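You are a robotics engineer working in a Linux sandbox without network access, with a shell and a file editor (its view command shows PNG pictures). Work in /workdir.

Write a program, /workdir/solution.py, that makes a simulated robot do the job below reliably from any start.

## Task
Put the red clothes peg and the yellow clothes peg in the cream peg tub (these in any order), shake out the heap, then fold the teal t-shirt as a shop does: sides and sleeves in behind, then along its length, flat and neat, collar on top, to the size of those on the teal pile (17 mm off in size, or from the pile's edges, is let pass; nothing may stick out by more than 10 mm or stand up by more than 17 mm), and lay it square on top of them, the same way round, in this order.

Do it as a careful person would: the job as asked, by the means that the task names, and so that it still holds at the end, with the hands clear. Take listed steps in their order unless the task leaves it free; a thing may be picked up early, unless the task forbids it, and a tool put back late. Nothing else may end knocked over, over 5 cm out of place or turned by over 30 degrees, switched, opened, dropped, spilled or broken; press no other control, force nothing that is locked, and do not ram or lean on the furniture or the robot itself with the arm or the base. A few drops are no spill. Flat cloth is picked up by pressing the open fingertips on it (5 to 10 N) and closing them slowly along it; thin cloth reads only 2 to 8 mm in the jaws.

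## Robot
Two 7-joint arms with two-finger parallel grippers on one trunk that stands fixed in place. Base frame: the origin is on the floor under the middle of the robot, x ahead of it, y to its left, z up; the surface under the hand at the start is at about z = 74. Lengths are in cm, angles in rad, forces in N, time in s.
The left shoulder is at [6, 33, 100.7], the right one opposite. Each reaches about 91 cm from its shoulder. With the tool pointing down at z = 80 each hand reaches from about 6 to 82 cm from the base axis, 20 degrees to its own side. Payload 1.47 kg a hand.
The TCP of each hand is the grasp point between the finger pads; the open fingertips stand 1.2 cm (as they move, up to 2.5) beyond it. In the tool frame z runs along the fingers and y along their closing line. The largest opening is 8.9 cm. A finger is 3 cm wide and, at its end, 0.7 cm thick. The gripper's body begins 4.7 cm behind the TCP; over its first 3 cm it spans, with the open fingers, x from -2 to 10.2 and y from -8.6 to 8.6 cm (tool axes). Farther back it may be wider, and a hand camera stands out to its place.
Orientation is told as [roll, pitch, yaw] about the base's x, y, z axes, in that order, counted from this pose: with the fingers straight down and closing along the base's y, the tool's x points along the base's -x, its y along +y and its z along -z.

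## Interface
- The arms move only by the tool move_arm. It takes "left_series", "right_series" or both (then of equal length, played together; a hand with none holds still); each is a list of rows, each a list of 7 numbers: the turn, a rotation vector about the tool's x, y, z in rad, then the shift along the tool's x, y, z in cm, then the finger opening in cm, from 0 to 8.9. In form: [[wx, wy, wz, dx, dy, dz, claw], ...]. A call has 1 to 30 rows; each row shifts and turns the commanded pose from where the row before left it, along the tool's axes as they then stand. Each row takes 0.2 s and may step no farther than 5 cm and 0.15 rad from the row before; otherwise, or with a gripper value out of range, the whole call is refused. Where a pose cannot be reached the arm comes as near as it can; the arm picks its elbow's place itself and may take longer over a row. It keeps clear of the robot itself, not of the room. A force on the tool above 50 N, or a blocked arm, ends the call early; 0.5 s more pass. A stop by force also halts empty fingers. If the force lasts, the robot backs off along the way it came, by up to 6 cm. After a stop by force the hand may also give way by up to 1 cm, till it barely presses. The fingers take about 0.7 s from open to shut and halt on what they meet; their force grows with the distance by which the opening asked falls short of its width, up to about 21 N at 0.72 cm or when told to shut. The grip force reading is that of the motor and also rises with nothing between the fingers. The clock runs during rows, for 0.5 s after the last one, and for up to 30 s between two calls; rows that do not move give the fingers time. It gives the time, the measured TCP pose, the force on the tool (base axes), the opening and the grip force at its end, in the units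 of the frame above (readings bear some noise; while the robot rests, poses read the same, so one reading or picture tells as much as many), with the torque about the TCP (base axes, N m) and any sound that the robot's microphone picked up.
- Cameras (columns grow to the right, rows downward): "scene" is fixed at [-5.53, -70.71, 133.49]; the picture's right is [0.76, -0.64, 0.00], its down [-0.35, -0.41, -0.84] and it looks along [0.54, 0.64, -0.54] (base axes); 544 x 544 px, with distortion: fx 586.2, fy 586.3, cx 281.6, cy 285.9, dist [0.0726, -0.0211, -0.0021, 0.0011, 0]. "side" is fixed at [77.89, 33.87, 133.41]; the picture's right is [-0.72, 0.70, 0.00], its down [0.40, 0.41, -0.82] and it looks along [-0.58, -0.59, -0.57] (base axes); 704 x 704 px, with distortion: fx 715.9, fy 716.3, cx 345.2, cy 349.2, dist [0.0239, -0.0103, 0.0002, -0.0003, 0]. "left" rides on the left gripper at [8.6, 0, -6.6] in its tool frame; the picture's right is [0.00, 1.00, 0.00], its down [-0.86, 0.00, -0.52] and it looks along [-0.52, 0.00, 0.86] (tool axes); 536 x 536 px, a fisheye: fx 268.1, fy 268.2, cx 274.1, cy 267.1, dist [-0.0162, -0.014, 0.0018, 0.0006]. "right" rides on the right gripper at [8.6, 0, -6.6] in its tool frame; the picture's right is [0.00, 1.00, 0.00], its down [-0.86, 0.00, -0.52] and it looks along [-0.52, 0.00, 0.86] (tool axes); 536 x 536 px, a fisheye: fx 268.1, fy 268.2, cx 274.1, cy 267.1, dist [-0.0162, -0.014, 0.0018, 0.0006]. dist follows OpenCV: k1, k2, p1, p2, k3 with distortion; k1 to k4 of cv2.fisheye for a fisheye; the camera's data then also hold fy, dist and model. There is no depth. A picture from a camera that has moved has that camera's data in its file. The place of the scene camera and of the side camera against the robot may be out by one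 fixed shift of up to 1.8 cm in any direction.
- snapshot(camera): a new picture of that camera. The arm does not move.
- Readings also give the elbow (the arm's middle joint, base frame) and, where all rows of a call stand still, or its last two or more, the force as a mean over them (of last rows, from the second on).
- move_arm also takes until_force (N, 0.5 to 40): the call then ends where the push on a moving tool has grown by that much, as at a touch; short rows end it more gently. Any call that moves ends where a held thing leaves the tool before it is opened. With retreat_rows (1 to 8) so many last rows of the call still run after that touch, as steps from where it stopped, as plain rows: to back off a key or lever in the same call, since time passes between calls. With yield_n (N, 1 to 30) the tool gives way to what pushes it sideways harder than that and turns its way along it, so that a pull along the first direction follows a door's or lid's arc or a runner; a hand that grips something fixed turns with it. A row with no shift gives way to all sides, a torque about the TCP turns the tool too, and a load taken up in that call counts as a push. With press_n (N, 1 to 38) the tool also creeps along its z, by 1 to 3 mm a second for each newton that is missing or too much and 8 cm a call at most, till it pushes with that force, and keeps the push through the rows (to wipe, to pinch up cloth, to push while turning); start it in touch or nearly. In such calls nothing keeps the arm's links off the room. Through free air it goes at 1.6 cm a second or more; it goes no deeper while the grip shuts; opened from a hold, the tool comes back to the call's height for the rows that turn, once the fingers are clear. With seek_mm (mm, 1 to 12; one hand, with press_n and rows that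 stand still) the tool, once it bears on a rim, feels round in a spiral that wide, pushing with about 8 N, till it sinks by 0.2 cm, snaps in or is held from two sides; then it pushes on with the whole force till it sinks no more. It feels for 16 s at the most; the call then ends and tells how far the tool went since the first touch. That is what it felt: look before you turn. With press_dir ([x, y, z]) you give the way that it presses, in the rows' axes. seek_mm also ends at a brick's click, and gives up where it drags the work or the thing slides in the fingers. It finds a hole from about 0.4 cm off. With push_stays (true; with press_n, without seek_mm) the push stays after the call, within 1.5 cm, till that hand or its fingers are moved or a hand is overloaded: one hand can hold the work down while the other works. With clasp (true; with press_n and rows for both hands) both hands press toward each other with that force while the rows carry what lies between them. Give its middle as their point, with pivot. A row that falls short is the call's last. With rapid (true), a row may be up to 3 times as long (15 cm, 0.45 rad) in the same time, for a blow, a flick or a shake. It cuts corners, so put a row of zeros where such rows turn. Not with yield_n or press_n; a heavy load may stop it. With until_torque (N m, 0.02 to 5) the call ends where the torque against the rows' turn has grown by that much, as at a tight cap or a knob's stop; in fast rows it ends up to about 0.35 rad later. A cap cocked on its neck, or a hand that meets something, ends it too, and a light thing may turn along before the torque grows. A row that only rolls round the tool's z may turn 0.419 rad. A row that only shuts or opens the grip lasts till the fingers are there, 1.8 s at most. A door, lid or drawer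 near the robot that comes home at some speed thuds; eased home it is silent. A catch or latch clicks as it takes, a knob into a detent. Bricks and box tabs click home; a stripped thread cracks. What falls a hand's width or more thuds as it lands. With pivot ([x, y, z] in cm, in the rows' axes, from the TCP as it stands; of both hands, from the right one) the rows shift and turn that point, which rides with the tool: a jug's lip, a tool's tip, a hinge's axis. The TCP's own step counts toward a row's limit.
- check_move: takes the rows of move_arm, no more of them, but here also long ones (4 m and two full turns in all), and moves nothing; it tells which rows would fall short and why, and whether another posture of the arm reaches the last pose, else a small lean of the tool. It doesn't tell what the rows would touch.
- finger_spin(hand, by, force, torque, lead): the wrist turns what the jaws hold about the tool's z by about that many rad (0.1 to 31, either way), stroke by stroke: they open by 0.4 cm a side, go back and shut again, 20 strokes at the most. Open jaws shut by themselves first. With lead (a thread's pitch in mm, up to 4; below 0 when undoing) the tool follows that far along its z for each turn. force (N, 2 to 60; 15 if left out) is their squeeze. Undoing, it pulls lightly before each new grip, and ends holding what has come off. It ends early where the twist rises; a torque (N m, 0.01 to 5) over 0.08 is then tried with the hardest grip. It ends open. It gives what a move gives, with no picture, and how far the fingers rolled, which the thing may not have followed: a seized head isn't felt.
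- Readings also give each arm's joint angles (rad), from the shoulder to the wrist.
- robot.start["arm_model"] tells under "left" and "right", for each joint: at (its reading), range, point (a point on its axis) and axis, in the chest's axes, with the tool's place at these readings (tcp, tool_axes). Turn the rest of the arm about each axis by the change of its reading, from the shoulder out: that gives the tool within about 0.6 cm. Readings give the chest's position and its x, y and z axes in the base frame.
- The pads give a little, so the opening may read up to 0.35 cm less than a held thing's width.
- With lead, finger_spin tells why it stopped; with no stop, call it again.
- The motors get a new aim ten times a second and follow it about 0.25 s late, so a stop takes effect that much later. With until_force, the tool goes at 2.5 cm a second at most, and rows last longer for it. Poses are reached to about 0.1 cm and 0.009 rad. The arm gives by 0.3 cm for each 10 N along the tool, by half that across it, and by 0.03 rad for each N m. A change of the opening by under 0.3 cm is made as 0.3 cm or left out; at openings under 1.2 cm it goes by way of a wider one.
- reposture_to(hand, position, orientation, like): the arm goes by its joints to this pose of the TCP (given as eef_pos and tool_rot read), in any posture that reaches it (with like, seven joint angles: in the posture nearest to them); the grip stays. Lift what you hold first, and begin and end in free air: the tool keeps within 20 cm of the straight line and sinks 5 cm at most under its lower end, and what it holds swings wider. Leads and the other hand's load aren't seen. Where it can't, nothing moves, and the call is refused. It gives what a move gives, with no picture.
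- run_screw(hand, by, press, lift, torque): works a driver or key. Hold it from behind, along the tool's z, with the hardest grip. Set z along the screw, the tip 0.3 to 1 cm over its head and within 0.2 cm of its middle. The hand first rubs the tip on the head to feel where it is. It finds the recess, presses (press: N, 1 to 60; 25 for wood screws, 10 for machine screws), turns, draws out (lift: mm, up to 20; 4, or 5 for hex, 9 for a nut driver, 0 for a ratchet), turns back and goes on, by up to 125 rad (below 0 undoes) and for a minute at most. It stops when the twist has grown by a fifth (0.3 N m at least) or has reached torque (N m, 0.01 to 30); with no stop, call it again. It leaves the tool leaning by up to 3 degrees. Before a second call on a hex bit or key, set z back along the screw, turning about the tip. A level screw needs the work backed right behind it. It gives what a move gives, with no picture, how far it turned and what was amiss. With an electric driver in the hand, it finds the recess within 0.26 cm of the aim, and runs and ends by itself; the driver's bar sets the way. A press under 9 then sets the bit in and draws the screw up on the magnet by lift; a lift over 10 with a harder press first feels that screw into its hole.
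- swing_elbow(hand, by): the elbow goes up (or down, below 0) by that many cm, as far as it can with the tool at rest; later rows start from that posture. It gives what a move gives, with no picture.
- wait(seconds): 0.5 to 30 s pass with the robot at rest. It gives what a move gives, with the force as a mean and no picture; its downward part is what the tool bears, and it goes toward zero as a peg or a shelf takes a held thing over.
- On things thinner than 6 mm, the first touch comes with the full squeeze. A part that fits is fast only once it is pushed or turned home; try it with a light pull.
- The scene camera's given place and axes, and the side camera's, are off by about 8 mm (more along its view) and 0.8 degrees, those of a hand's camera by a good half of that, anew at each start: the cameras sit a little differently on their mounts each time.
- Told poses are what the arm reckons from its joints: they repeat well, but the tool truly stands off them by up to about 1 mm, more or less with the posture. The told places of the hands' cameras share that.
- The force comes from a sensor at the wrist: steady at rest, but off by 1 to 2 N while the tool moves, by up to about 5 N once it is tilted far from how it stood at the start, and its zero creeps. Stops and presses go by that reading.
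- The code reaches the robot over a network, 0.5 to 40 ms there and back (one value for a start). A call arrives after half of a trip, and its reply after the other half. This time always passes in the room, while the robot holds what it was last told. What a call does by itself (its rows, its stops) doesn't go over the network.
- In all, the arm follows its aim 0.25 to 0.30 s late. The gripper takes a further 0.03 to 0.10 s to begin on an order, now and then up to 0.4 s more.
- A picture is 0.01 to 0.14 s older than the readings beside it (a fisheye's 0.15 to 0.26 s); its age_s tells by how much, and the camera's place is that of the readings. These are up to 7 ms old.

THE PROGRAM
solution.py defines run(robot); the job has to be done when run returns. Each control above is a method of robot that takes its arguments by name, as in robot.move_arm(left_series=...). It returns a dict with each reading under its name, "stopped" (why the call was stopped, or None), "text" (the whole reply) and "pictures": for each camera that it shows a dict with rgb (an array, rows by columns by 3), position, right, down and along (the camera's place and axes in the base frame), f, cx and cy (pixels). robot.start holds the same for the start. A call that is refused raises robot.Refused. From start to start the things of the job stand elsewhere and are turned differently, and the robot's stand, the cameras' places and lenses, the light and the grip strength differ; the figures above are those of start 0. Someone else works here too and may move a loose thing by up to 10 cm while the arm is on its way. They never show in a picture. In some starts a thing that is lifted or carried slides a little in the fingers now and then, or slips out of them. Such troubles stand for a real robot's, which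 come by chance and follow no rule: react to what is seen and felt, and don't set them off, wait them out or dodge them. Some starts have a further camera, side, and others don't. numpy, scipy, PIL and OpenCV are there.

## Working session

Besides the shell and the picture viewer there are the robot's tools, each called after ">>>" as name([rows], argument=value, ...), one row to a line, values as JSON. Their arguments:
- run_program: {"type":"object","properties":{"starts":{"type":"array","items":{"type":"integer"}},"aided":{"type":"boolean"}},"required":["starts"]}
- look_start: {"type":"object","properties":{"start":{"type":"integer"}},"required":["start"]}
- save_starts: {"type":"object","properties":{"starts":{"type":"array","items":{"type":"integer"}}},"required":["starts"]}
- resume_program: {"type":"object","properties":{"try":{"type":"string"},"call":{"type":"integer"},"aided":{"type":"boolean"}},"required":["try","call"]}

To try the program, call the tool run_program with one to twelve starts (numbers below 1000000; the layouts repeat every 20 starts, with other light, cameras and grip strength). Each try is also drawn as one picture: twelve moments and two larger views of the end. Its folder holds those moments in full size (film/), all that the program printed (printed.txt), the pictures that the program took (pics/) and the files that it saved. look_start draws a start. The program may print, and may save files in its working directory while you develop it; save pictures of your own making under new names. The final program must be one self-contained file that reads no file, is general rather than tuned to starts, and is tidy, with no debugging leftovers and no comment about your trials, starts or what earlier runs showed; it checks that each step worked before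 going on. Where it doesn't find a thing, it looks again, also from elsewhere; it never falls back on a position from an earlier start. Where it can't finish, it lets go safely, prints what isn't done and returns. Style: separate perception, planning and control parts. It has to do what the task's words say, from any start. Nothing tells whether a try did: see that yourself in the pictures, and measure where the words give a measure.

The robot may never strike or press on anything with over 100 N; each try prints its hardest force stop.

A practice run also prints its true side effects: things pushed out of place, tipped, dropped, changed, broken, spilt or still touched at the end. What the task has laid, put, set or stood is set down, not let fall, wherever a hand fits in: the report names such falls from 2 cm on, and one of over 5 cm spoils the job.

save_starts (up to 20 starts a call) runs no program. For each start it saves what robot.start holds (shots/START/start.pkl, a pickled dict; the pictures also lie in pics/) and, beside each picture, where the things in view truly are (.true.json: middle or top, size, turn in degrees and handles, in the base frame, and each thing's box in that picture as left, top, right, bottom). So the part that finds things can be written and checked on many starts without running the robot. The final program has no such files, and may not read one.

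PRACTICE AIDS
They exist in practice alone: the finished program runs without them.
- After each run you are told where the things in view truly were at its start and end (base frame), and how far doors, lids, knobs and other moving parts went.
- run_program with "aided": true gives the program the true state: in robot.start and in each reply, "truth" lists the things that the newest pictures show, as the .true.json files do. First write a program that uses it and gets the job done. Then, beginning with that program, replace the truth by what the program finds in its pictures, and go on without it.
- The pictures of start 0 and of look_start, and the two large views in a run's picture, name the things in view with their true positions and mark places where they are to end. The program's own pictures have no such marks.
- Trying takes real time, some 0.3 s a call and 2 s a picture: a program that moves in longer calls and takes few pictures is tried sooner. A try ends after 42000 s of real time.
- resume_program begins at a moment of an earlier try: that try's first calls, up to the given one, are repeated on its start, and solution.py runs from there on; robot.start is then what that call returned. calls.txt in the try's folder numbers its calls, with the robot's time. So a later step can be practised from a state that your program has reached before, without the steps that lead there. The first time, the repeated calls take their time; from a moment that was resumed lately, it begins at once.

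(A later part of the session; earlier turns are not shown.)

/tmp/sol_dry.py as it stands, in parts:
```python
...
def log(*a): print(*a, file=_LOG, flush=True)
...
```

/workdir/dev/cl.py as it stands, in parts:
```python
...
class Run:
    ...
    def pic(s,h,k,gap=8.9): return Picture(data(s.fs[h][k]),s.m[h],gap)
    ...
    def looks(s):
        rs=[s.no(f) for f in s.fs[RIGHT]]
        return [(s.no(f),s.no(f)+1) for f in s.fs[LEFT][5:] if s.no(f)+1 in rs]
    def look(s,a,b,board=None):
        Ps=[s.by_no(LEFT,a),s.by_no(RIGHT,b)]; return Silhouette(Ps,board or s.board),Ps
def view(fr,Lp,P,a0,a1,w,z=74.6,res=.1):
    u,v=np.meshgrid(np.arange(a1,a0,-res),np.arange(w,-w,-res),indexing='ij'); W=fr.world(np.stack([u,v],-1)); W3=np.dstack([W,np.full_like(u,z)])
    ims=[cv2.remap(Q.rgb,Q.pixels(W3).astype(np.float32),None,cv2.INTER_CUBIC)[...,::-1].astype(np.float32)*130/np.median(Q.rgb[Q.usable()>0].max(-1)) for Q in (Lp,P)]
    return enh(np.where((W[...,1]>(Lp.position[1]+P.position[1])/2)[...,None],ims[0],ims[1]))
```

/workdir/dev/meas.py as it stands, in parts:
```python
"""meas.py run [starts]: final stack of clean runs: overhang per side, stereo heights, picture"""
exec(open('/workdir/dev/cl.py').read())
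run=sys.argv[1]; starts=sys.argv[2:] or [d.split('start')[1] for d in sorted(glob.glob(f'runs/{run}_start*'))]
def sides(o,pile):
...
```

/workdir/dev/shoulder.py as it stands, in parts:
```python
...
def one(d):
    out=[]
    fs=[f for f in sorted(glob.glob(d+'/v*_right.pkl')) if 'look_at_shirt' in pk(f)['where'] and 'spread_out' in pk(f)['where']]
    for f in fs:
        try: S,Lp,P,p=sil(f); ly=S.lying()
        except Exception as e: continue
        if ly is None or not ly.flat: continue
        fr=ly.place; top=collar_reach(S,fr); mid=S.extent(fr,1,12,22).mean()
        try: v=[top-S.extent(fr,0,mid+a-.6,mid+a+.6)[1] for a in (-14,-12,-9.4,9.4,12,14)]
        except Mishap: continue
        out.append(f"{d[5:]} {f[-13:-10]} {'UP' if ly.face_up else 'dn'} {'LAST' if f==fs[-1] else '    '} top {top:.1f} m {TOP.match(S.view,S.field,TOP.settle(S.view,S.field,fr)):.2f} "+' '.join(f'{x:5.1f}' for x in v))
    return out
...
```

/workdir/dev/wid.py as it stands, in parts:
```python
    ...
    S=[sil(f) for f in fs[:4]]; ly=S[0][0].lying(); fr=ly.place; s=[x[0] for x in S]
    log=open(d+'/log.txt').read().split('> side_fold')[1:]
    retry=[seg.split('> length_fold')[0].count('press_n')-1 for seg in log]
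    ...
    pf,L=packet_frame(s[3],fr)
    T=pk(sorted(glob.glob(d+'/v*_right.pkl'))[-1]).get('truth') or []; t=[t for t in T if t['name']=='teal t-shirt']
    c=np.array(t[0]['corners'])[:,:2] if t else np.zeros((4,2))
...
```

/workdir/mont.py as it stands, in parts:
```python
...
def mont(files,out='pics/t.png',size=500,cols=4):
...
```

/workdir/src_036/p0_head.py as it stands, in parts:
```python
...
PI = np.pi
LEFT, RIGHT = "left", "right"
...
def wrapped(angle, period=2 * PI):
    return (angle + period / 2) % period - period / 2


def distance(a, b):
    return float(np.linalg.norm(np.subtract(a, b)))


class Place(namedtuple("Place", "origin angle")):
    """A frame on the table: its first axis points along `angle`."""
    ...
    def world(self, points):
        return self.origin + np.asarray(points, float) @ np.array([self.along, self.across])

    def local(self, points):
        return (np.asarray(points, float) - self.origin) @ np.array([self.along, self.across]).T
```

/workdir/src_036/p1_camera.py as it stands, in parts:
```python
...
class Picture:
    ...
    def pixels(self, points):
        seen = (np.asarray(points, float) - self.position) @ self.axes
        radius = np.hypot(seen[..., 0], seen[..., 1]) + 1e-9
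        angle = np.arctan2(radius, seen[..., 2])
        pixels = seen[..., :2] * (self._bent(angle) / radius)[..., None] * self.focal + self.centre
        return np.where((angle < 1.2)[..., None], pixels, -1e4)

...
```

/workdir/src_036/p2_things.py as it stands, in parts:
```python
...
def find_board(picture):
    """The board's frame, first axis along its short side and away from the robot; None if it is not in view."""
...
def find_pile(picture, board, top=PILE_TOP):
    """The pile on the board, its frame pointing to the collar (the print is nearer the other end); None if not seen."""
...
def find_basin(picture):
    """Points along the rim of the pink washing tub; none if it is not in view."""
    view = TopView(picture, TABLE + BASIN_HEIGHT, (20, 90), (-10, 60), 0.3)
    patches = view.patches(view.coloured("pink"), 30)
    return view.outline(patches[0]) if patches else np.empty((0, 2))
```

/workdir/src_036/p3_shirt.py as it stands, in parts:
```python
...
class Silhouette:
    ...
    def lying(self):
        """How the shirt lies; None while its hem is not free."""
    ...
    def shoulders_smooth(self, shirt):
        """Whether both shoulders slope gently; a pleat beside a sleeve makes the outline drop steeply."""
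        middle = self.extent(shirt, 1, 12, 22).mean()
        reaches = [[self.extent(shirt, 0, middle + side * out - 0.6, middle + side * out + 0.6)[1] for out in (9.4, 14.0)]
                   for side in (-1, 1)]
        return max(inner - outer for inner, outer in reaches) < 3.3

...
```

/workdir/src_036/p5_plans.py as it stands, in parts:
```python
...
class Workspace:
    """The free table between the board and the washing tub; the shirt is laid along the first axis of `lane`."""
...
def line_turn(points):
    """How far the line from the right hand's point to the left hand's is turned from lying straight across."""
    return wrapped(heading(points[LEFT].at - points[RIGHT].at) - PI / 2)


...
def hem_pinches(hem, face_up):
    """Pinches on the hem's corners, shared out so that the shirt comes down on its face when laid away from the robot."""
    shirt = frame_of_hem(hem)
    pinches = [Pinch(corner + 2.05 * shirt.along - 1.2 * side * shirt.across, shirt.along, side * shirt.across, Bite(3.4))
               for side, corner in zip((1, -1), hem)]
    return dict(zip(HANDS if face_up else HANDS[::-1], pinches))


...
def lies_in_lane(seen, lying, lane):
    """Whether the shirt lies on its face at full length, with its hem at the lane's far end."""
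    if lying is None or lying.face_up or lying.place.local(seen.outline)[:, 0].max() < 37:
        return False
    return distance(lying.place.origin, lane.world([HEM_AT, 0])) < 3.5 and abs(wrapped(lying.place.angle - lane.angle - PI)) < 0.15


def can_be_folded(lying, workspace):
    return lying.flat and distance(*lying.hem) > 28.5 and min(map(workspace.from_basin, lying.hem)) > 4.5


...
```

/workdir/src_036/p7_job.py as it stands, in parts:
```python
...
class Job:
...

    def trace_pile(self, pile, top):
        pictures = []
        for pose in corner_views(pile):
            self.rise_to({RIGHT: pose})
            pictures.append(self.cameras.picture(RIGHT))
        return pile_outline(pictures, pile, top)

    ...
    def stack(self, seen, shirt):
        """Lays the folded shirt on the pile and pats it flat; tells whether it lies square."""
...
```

View /workdir/pics/t.png

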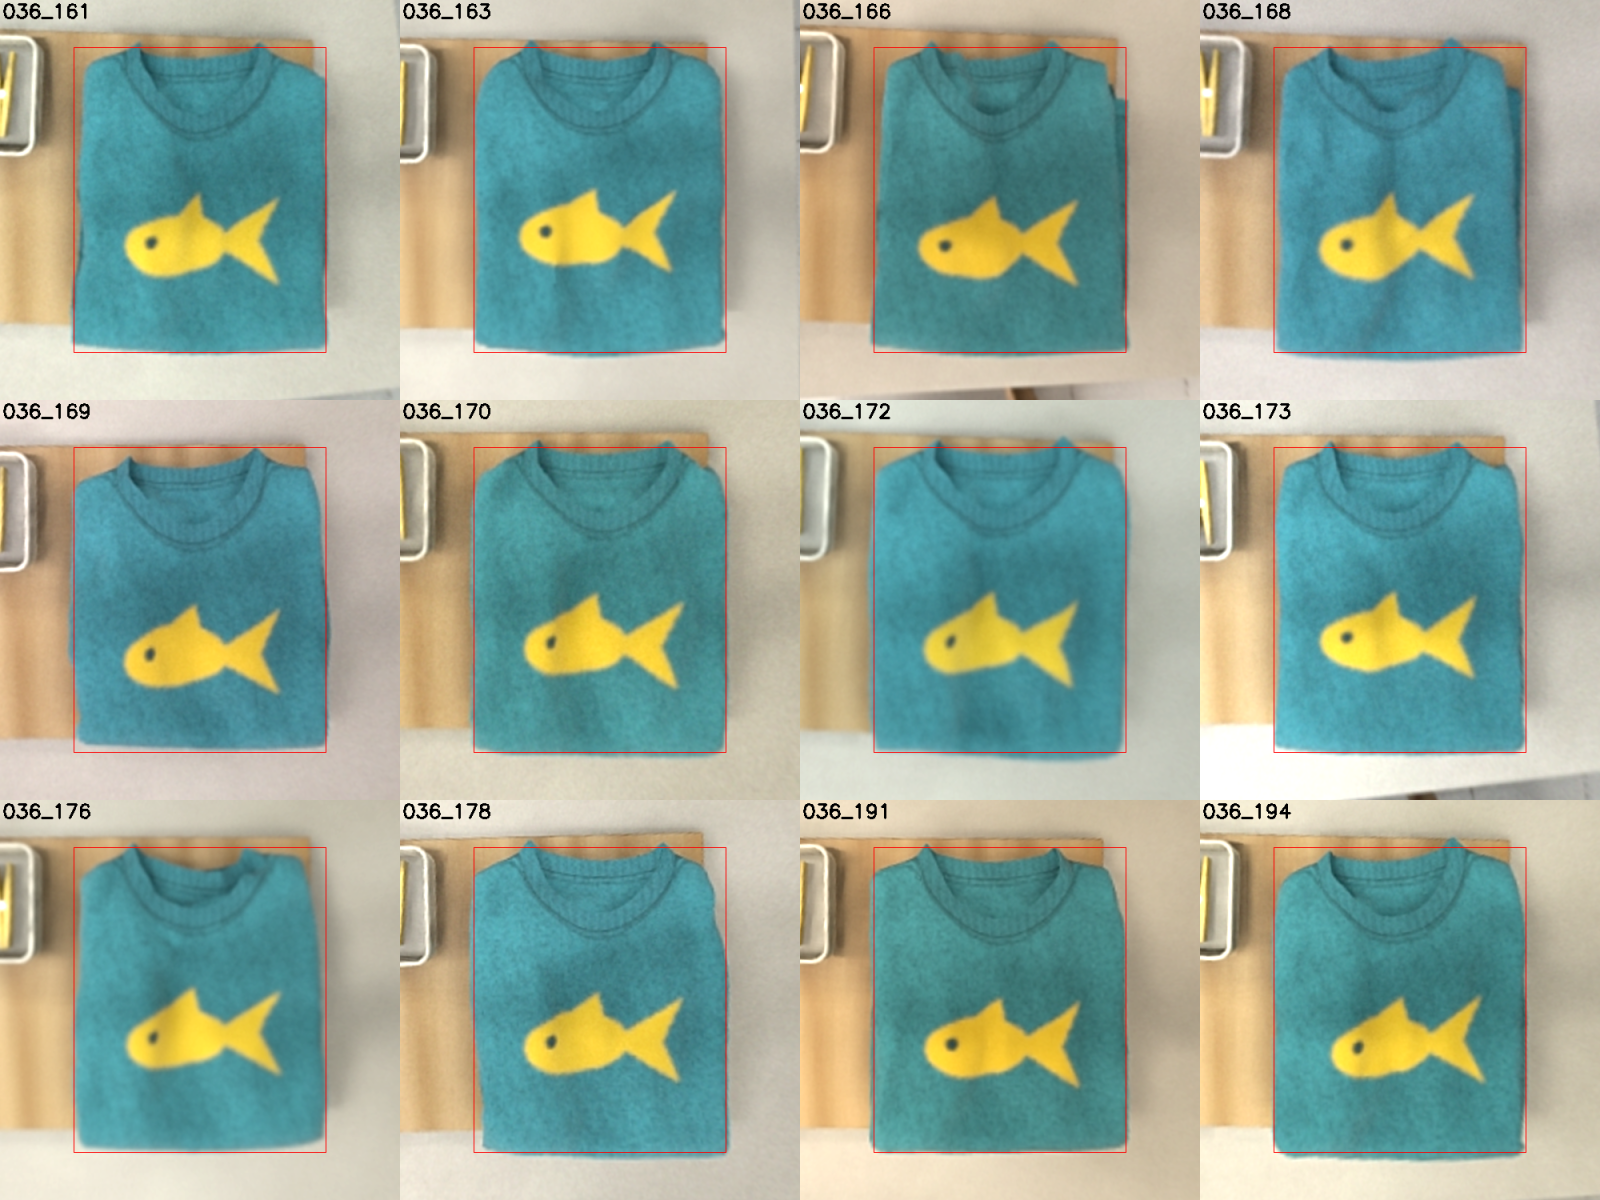

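```bash
cd /workdir; cat > dev/hts.py <<'E'
"""hts.py run: height of the stack's highest part above the pile's top, by stereo from the two corner views"""
exec(open('/workdir/dev/cl.py').read())
from scipy.ndimage import median_filter
def hmap(Ps,fr,zs):
    res=.1; u,v=np.meshgrid(np.arange(13,-13,-res),np.arange(11,-11,-res),indexing='ij'); w=fr.world(np.stack([u,v],-1)); C=[]
    G=[np.log(cv2.GaussianBlur(P.rgb.astype(np.float32).mean(-1),(0,0),.9)+8) for P in Ps]
    for z in zs:
        I=[cv2.remap(g,P.pixels(np.dstack([w,np.full_like(u,z)])).astype(np.float32),None,cv2.INTER_LINEAR) for P,g in zip(Ps,G)]
        I=[i-cv2.GaussianBlur(i,(0,0),7) for i in I]; B=lambda x:cv2.GaussianBlur(x,(0,0),7)
        C.append(B(I[0]*I[1])/np.sqrt(B(I[0]**2)*B(I[1]**2)+1e-9))
    C=np.array(C); H=median_filter(zs[C.argmax(0)],11); q=C.max(0)
    return H,(abs(u)<10.3)&(abs(v)<8.3)&(q>.55)
def report(name,first,last,fr,truth=None):
    H0,g0=hmap(first,fr,np.arange(77,81,.1)); H,g=hmap(last,fr,np.arange(79,84.5,.1)); b=np.median(H0[g0])
    print(f'{name} pile {b:.1f} | stack above it: median {np.median(H[g])-b:.1f} p90 {np.percentile(H[g],90)-b:.1f} p98 {np.percentile(H[g],98)-b:.1f}',f'| truth {truth-79:.1f}' if truth else '',flush=True)
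    im=cv2.applyColorMap(np.clip((H-b-1)/3.5*255,0,255).astype(np.uint8),cv2.COLORMAP_JET); im[~g]=0; cv2.putText(im,name,(3,18),0,.6,(255,255,255),2); return im
run=sys.argv[1]; ims=[]
for d in sorted(glob.glob(f'runs/{run}_start*')):
    n=d.split('start')[1]
    if os.path.exists(d+'/log.txt'):
        fs=[f for f in sorted(glob.glob(d+'/v*_right.pkl')) if 'trace_pile' in pk(f)['where']]; fr=Place(*pk(sorted(glob.glob(d+'/p*.pk'))[-1])['pile'][0])
        ims.append(report(n,[pic(f)[0] for f in fs[:2]],[pic(f)[0] for f in fs[-2:]],fr,[t for t in pk(fs[-1])['truth'] if t['name']=='teal t-shirt'][0]['top_z']))
    else:
        R=Run(run,n); D=[json.load(open(f[:-4]+'.json')) for f in R.fs[RIGHT]]
        tr=[k for k in range(6,len(D)-1) if abs(D[k]['position'][2]-108)<.5 and abs(D[k+1]['position'][2]-108)<.5 and distance(D[k]['position'],D[k+1]['position'])>20 and abs(D[k]['right'][1])<.5]
        k0=[k for k in tr if abs(D[k-1]['position'][2]-112)<.5][-1]; P=R.pic(RIGHT,k0-1); fr=find_pile(P,find_board(P)).place
        ims.append(report(n,[R.pic(RIGHT,k0),R.pic(RIGHT,k0+1)],[R.pic(RIGHT,tr[-1]),R.pic(RIGHT,tr[-1]+1)],fr))
mont(ims,size=300,cols=6)
E
python dev/hts.py 035; python dev/hts.py 036
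```

```text
132 pile 78.5 | stack above it: median 3.1 p90 3.7 p98 5.2 | truth 3.3
134 pile 78.4 | stack above it: median 2.8 p90 3.4 p98 3.5 | truth 2.9
141 pile 78.5 | stack above it: median 2.8 p90 3.4 p98 4.6 | truth 3.5
143 pile 79.1 | stack above it: median 2.9 p90 3.2 p98 3.6 | truth 3.0
145 pile 78.8 | stack above it: median 2.8 p90 3.3 p98 4.8 | truth 3.0
148 pile 78.3 | stack above it: median 2.8 p90 3.1 p98 3.4 | truth 3.0
151 pile 78.3 | stack above it: median 2.7 p90 3.0 p98 3.4 | truth 3.0
152 pile 78.7 | stack above it: median 2.7 p90 3.2 p98 5.5 | truth 2.9
153 pile 78.9 | stack above it: median 2.8 p90 3.2 p98 3.5 | truth 3.0
154 pile 78.0 | stack above it: median 2.4 p90 4.0 p98 4.7 | truth 4.3
171 pile 78.7 | stack above it: median 2.8 p90 3.2 p98 5.0 | truth 2.7
174 pile 79.0 | stack above it: median 2.8 p90 3.4 p98 4.5 | truth 3.1
161 pile 78.8 | stack above it: median 2.7 p90 3.4 p98 3.5 
163 pile 78.2 | stack above it: median 2.8 p90 3.3 p98 3.5 
166 pile 78.7 | stack above it: median 3.0 p90 3.5 p98 4.5 
168 pile 78.9 | stack above it: median 2.9 p90 3.6 p98 3.7 
169 pile 78.3 | stack above it: median 2.9 p90 3.7 p98 5.1 
170 pile 78.8 | stack above it: median 3.0 p90 3.5 p98 5.0 
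172 pile 79.3 | stack above it: median 2.6 p90 3.6 p98 3.9 
173 pile 77.8 | stack above it: median 3.0 p90 3.4 p98 3.6 
176 pile 78.3 | stack above it: median 2.8 p90 3.6 p98 3.9 
178 pile 78.3 | stack above it: median 3.0 p90 3.8 p98 3.9 
191 pile 78.3 | stack above it: median 2.6 p90 2.9 p98 3.1 
194 pile 78.3 | stack above it: median 2.9 p90 3.6 p98 4.2 
```

View /workdir/pics/t.png

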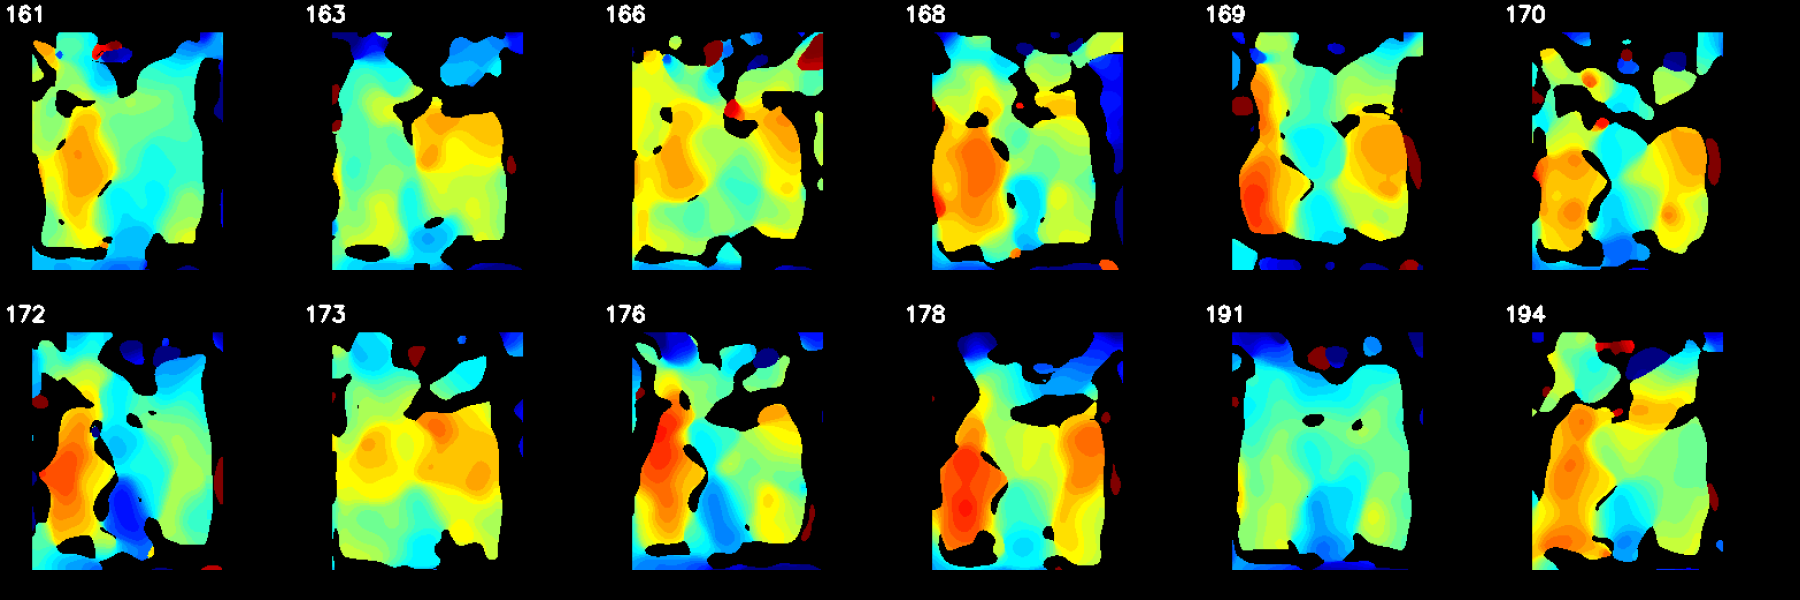

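```bash
cd /workdir; cat > dev/lk.py <<'E'
exec(open('dev/cl.py').read())
run,n=sys.argv[1],int(sys.argv[2]); lo,hi=(int(sys.argv[3]),int(sys.argv[4])) if len(sys.argv)>3 else (0,99)
R=Run(run,n); ims=[]
for k,(a,b) in enumerate(R.looks()):
    if not lo<=k<hi: continue
    try: S,(Lp,P)=R.look(a,b)
    except Mishap as e: print(k,a,e); continue
    W=Workspace(R.board,find_basin(Lp)); ly=S.lying()
    s=''
    if ly is not None:
        lane=W.lane
        s=f'flat {ly.flat} up {ly.face_up} hem {distance(*ly.hem):.1f} off {lane.local(ly.place.origin).round(1)} ang {wrapped(ly.place.angle-lane.angle-PI):.2f} basin {min(map(W.from_basin,ly.hem)):.1f} lane {lies_in_lane(S,ly,lane)} foldable {can_be_folded(ly,W)} swing {line_turn(hem_pinches(ly.hem,ly.face_up)):.2f}'
        if ly.flat:
            try: s+=f' smooth {S.shoulders_smooth(ly.place)}'
            except Mishap: pass
    print(k,a,s)
    im=view(Place(np.zeros(2),0),Lp,P,15,80,36,res=.16); im=np.ascontiguousarray(im)
    cv2.putText(im,f'{k}:{a}',(5,20),0,.7,(0,0,255),2); ims.append(im)
mont(ims,size=270 if len(ims)>20 else 380,cols=7 if len(ims)>20 else 5)
E
python dev/lk.py 036 163
```

```text
0 58 
1 76 flat False up True hem 30.0 off [52.6 -1.6] ang 0.04 basin 5.2 lane False foldable False swing -3.13
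2 89 flat False up False hem 30.3 off [46.9 11.3] ang 1.57 basin 9.8 lane False foldable False swing 1.54
3 104 flat True up False hem 29.9 off [69.4  0.2] ang 0.01 basin 8.0 lane True foldable True swing -0.04 smooth True
4 123 
5 139 
6 153 
7 172 flat False up True hem 29.5 off [ 37.7 -17.4] ang -1.67 basin 37.3 lane False foldable False swing 1.44
8 187 
9 202 
10 216 
11 231 
12 245 flat False up False hem 27.6 off [40.7  9.8] ang 1.58 basin 9.2 lane False foldable False swing 1.55
13 257 flat False up False hem 30.1 off [55.3 15.7] ang 1.33 basin 6.1 lane False foldable False swing 1.30
14 269 flat False up True hem 29.9 off [46.9 10.1] ang 1.58 basin 10.7 lane False foldable False swing -1.60
15 282 flat True up False hem 30.6 off [68.4 -0.4] ang 0.01 basin 7.8 lane True foldable True swing -0.00 smooth True
16 292 
17 303 
18 315 
19 319 
20 333 
21 340 
22 357 
23 371 
24 385 flat False up False hem 26.6 off [38.7 17.3] ang 1.56 basin 1.6 lane False foldable False swing 1.53
25 392 flat False up False hem 27.2 off [38.4 16.7] ang 1.57 basin 2.5 lane False foldable False swing 1.55
26 400 flat False up False hem 27.2 off [38.8 16.7] ang 1.55 basin 3.7 lane False foldable False swing 1.54
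27 411 flat False up False hem 29.3 off [70.7 -0.3] ang 0.01 basin 8.8 lane True foldable False swing 0.01
28 427 
29 441 
30 454 flat False up False hem 31.7 off [25.8  0.3] ang 3.08 basin 23.1 lane False foldable False swing 3.08
31 464 
32 468 
33 481 flat False up False hem 27.6 off [ 38.9 -16.3] ang -1.41 basin 34.1 lane False foldable False swing -1.42
34 492 
35 506 flat False up False hem 28.2 off [58.6  1.7] ang 0.15 basin 5.2 lane False foldable False swing 0.14
36 516 flat False up False hem 28.0 off [70.7 -1.6] ang -0.09 basin 10.9 lane True foldable False swing -0.09
37 530 flat False up False hem 29.3 off [60.2 -0. ] ang -0.02 basin 6.5 lane False foldable False swing -0.02
38 540 flat True up False hem 29.3 off [70.3 -0.2] ang -0.06 basin 8.7 lane True foldable True swing -0.07 smooth True
39 551 flat False up False hem 27.5 off [30.8 -5.6] ang -2.97 basin 24.8 lane False foldable False swing -2.97
40 561 
41 572 
42 576 
43 590 
44 604 
45 618 flat False up False hem 26.9 off [ 36.4 -20.7] ang -1.86 basin 44.5 lane False foldable False swing -1.86
46 629 flat False up False hem 32.5 off [ 48.1 -12.8] ang -1.68 basin 36.0 lane False foldable False swing -1.68
47 633 flat False up False hem 32.5 off [ 48.1 -12.8] ang -1.68 basin 36.0 lane False foldable False swing -1.68
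48 645 
49 649 
50 662 
51 675 flat False up True hem 30.3 off [ 37.  -20.6] ang -1.80 basin 44.0 lane False foldable False swing 1.34
52 689 flat False up False hem 31.3 off [58.   1.2] ang 0.08 basin 3.7 lane False foldable False swing 0.08
53 699 flat True up False hem 31.2 off [69.   0.8] ang 0.20 basin 6.8 lane False foldable True swing 0.02 smooth True
54 711 flat True up False hem 31.5 off [68.6  0.2] ang 0.17 basin 7.4 lane False foldable True swing -0.04 smooth True
55 721 flat False up False hem 31.2 off [68.2 -0.4] ang -0.01 basin 7.4 lane True foldable False swing -0.01
56 733 flat False up False hem 30.9 off [60.8  3.3] ang 0.09 basin 2.4 lane False foldable False swing 0.09
57 744 flat True up False hem 30.8 off [68.6 -0.2] ang 0.09 basin 7.6 lane True foldable True swing 0.00 smooth True
58 754 
59 763 
60 773 
61 789 
```

View /workdir/pics/t.png

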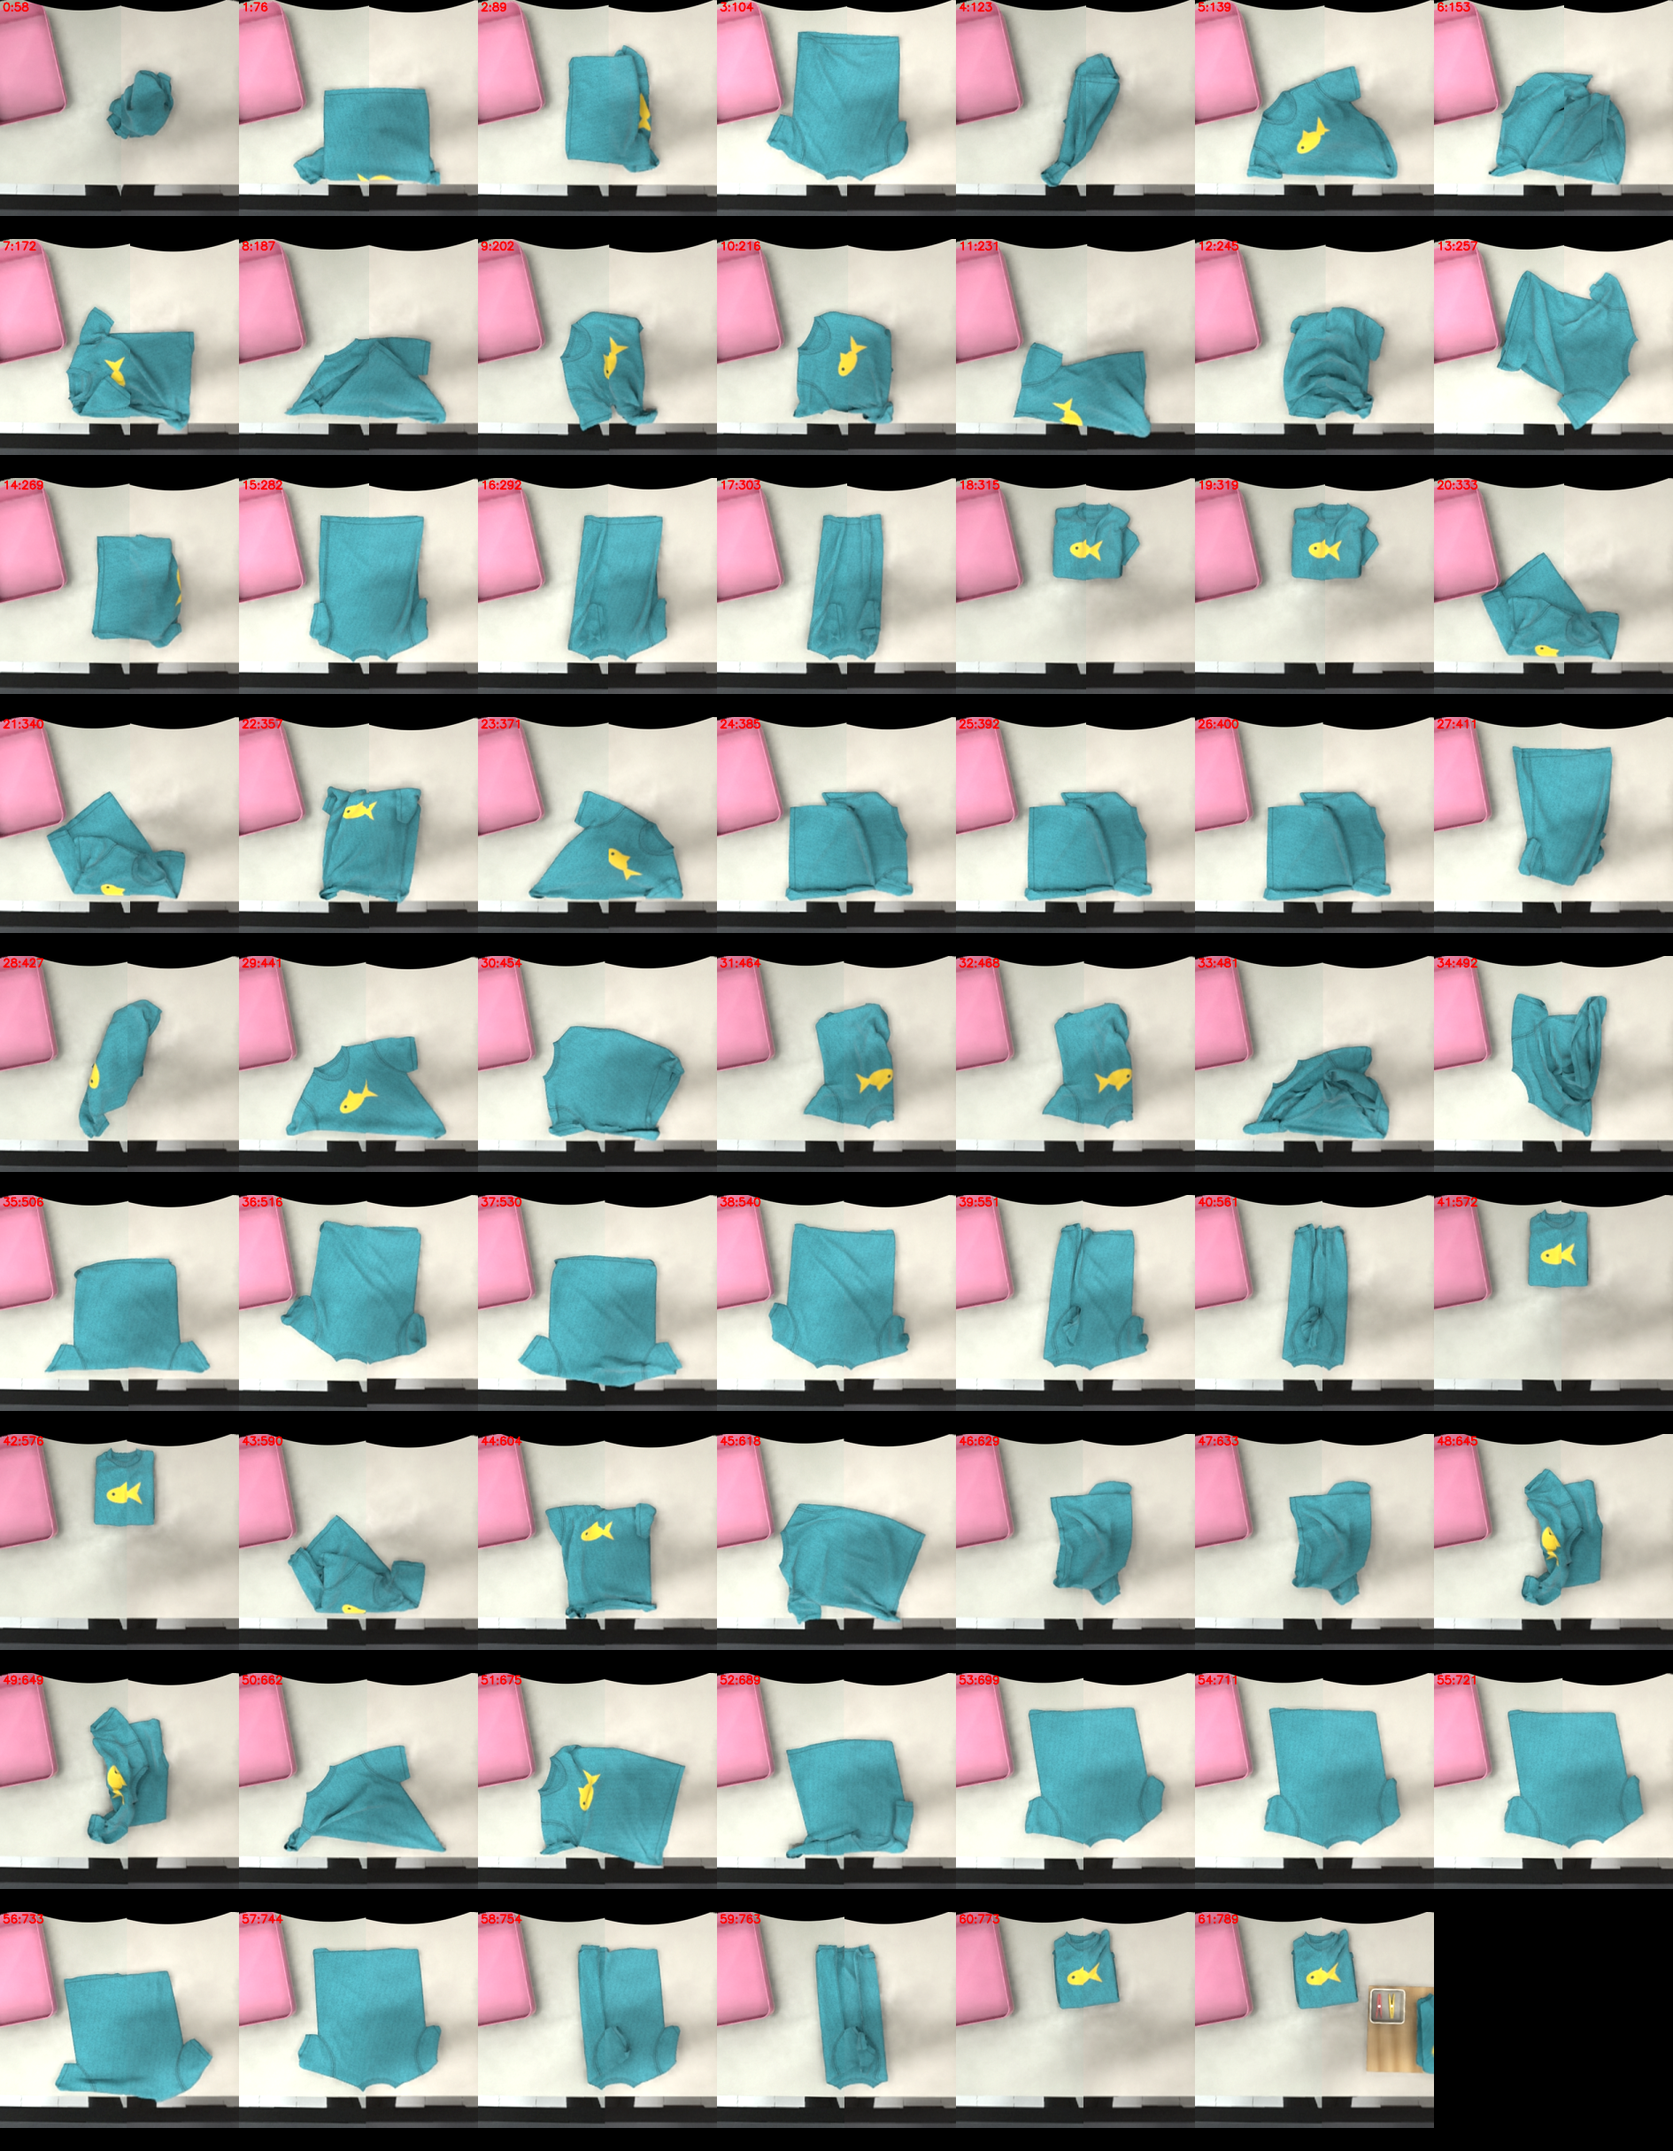

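```bash
cd /workdir; python dev/lk.py 036 172; head -5 runs/036_start163/calls.txt; awk 'NR>=84 && NR<=112' runs/036_start163/calls.txt | awk '{printf "%s:%s:%s  ", $1,$2,substr($4,1,4)}'; echo; awk 'NR>=84 && NR<=112' runs/036_start168/calls.txt | awk '{printf "%s:%s:%s  ", $1,$2,substr($4,1,4)}'
```

```text
0 58 
1 75 flat False up True hem 29.7 off [52.8 -1.6] ang 0.00 basin 16.4 lane False foldable False swing -3.14
2 88 flat False up False hem 30.6 off [47.1 10.7] ang 1.58 basin 12.5 lane False foldable False swing 1.58
3 103 flat True up False hem 30.5 off [69.2 -0. ] ang 0.06 basin 7.0 lane True foldable True swing 0.04 smooth True
4 122 
5 138 
6 153 flat False up False hem 26.5 off [ 33.5 -17.9] ang -1.78 basin 47.7 lane False foldable False swing -1.78
7 172 
8 187 flat False up False hem 28.8 off [ 40.  -15.7] ang -0.95 basin 33.4 lane False foldable False swing -0.95
9 199 flat False up False hem 30.1 off [67.6 -0.4] ang 0.06 basin 7.9 lane True foldable False swing 0.06
10 204 flat False up False hem 29.9 off [67.6 -0.3] ang 0.07 basin 7.9 lane True foldable False swing 0.07
11 211 flat False up True hem 29.9 off [67.6  0.2] ang 0.08 basin 7.3 lane False foldable False swing -3.08
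12 223 flat False up False hem 29.3 off [46.6  9.6] ang 1.59 basin 13.7 lane False foldable False swing 1.59
13 235 flat False up False hem 27.7 off [70.1 -0.6] ang -0.09 basin 8.6 lane False foldable False swing -0.09
14 246 flat True up True hem 29.2 off [68.3  0.6] ang 0.08 basin 7.2 lane False foldable True swing -3.06 smooth True
15 257 flat False up False hem 29.0 off [46.7 10. ] ang 1.58 basin 13.7 lane False foldable False swing 1.58
16 270 flat True up False hem 30.0 off [68.  -0.2] ang -0.06 basin 7.6 lane True foldable True swing -0.03 smooth True
17 281 
18 291 
19 303 
20 318 
21 360 
22 376 flat False up False hem 32.9 off [41.9 -9.4] ang -1.53 basin 32.4 lane False foldable False swing -1.53
23 387 flat True up False hem 30.6 off [54.7 19.2] ang 1.38 basin 6.3 lane False foldable True swing 1.35 smooth True
24 399 flat False up False hem 29.9 off [47.3  8.8] ang 1.62 basin 13.9 lane False foldable False swing 1.62
25 412 flat True up False hem 28.7 off [69.2 -0.2] ang 0.03 basin 8.0 lane True foldable True swing 0.02 smooth True
26 424 flat False up False hem 31.1 off [59.6 -0.9] ang -0.00 basin 10.4 lane False foldable False swing -0.00
27 435 flat True up False hem 30.3 off [68.8 -0.3] ang -0.01 basin 7.2 lane True foldable True swing -0.03 smooth True
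28 445 flat False up False hem 26.1 off [29.  -6.6] ang -2.88 basin 43.3 lane False foldable False swing -2.88
29 456 
30 467 
31 482 
1 2.2 s move_arm
2 2.2 s snapshot
3 2.2 s snapshot
4 4.4 s move_arm
5 4.4 s snapshot
84:135.4:snap  85:135.4:snap  86:137.7:move  87:138.9:move  88:141.5:move  89:149.1:move  90:151.8:move  91:156.3:move  92:161.5:move  93:163.5:move  94:165.6:move  95:168.5:move  96:172.2:move  97:174.2:move  98:176.9:move  99:176.9:snap  100:177.0:snap  101:179.4:move  102:180.5:move  103:183.5:move  104:191.0:move  105:194.2:move  106:198.9:move  107:204.0:move  108:208.2:move  109:210.1:move  110:212.5:move  111:213.8:repo  112:213.8:snap  
84:132.1:snap  85:134.4:move  86:135.6:move  87:138.3:move  88:145.7:move  89:148.4:move  90:153.0:move  91:158.3:move  92:162.5:move  93:164.4:move  94:166.8:move  95:166.9:snap  96:166.9:snap  97:169.2:move  98:171.1:move  99:173.3:move  100:175.2:move  101:179.2:move  102:183.4:move  103:185.6:move  104:188.7:move  105:188.7:snap  106:188.8:snap  107:191.4:move  108:192.9:move  109:196.3:move  110:198.8:move  111:201.8:move  112:204.5:move  
```

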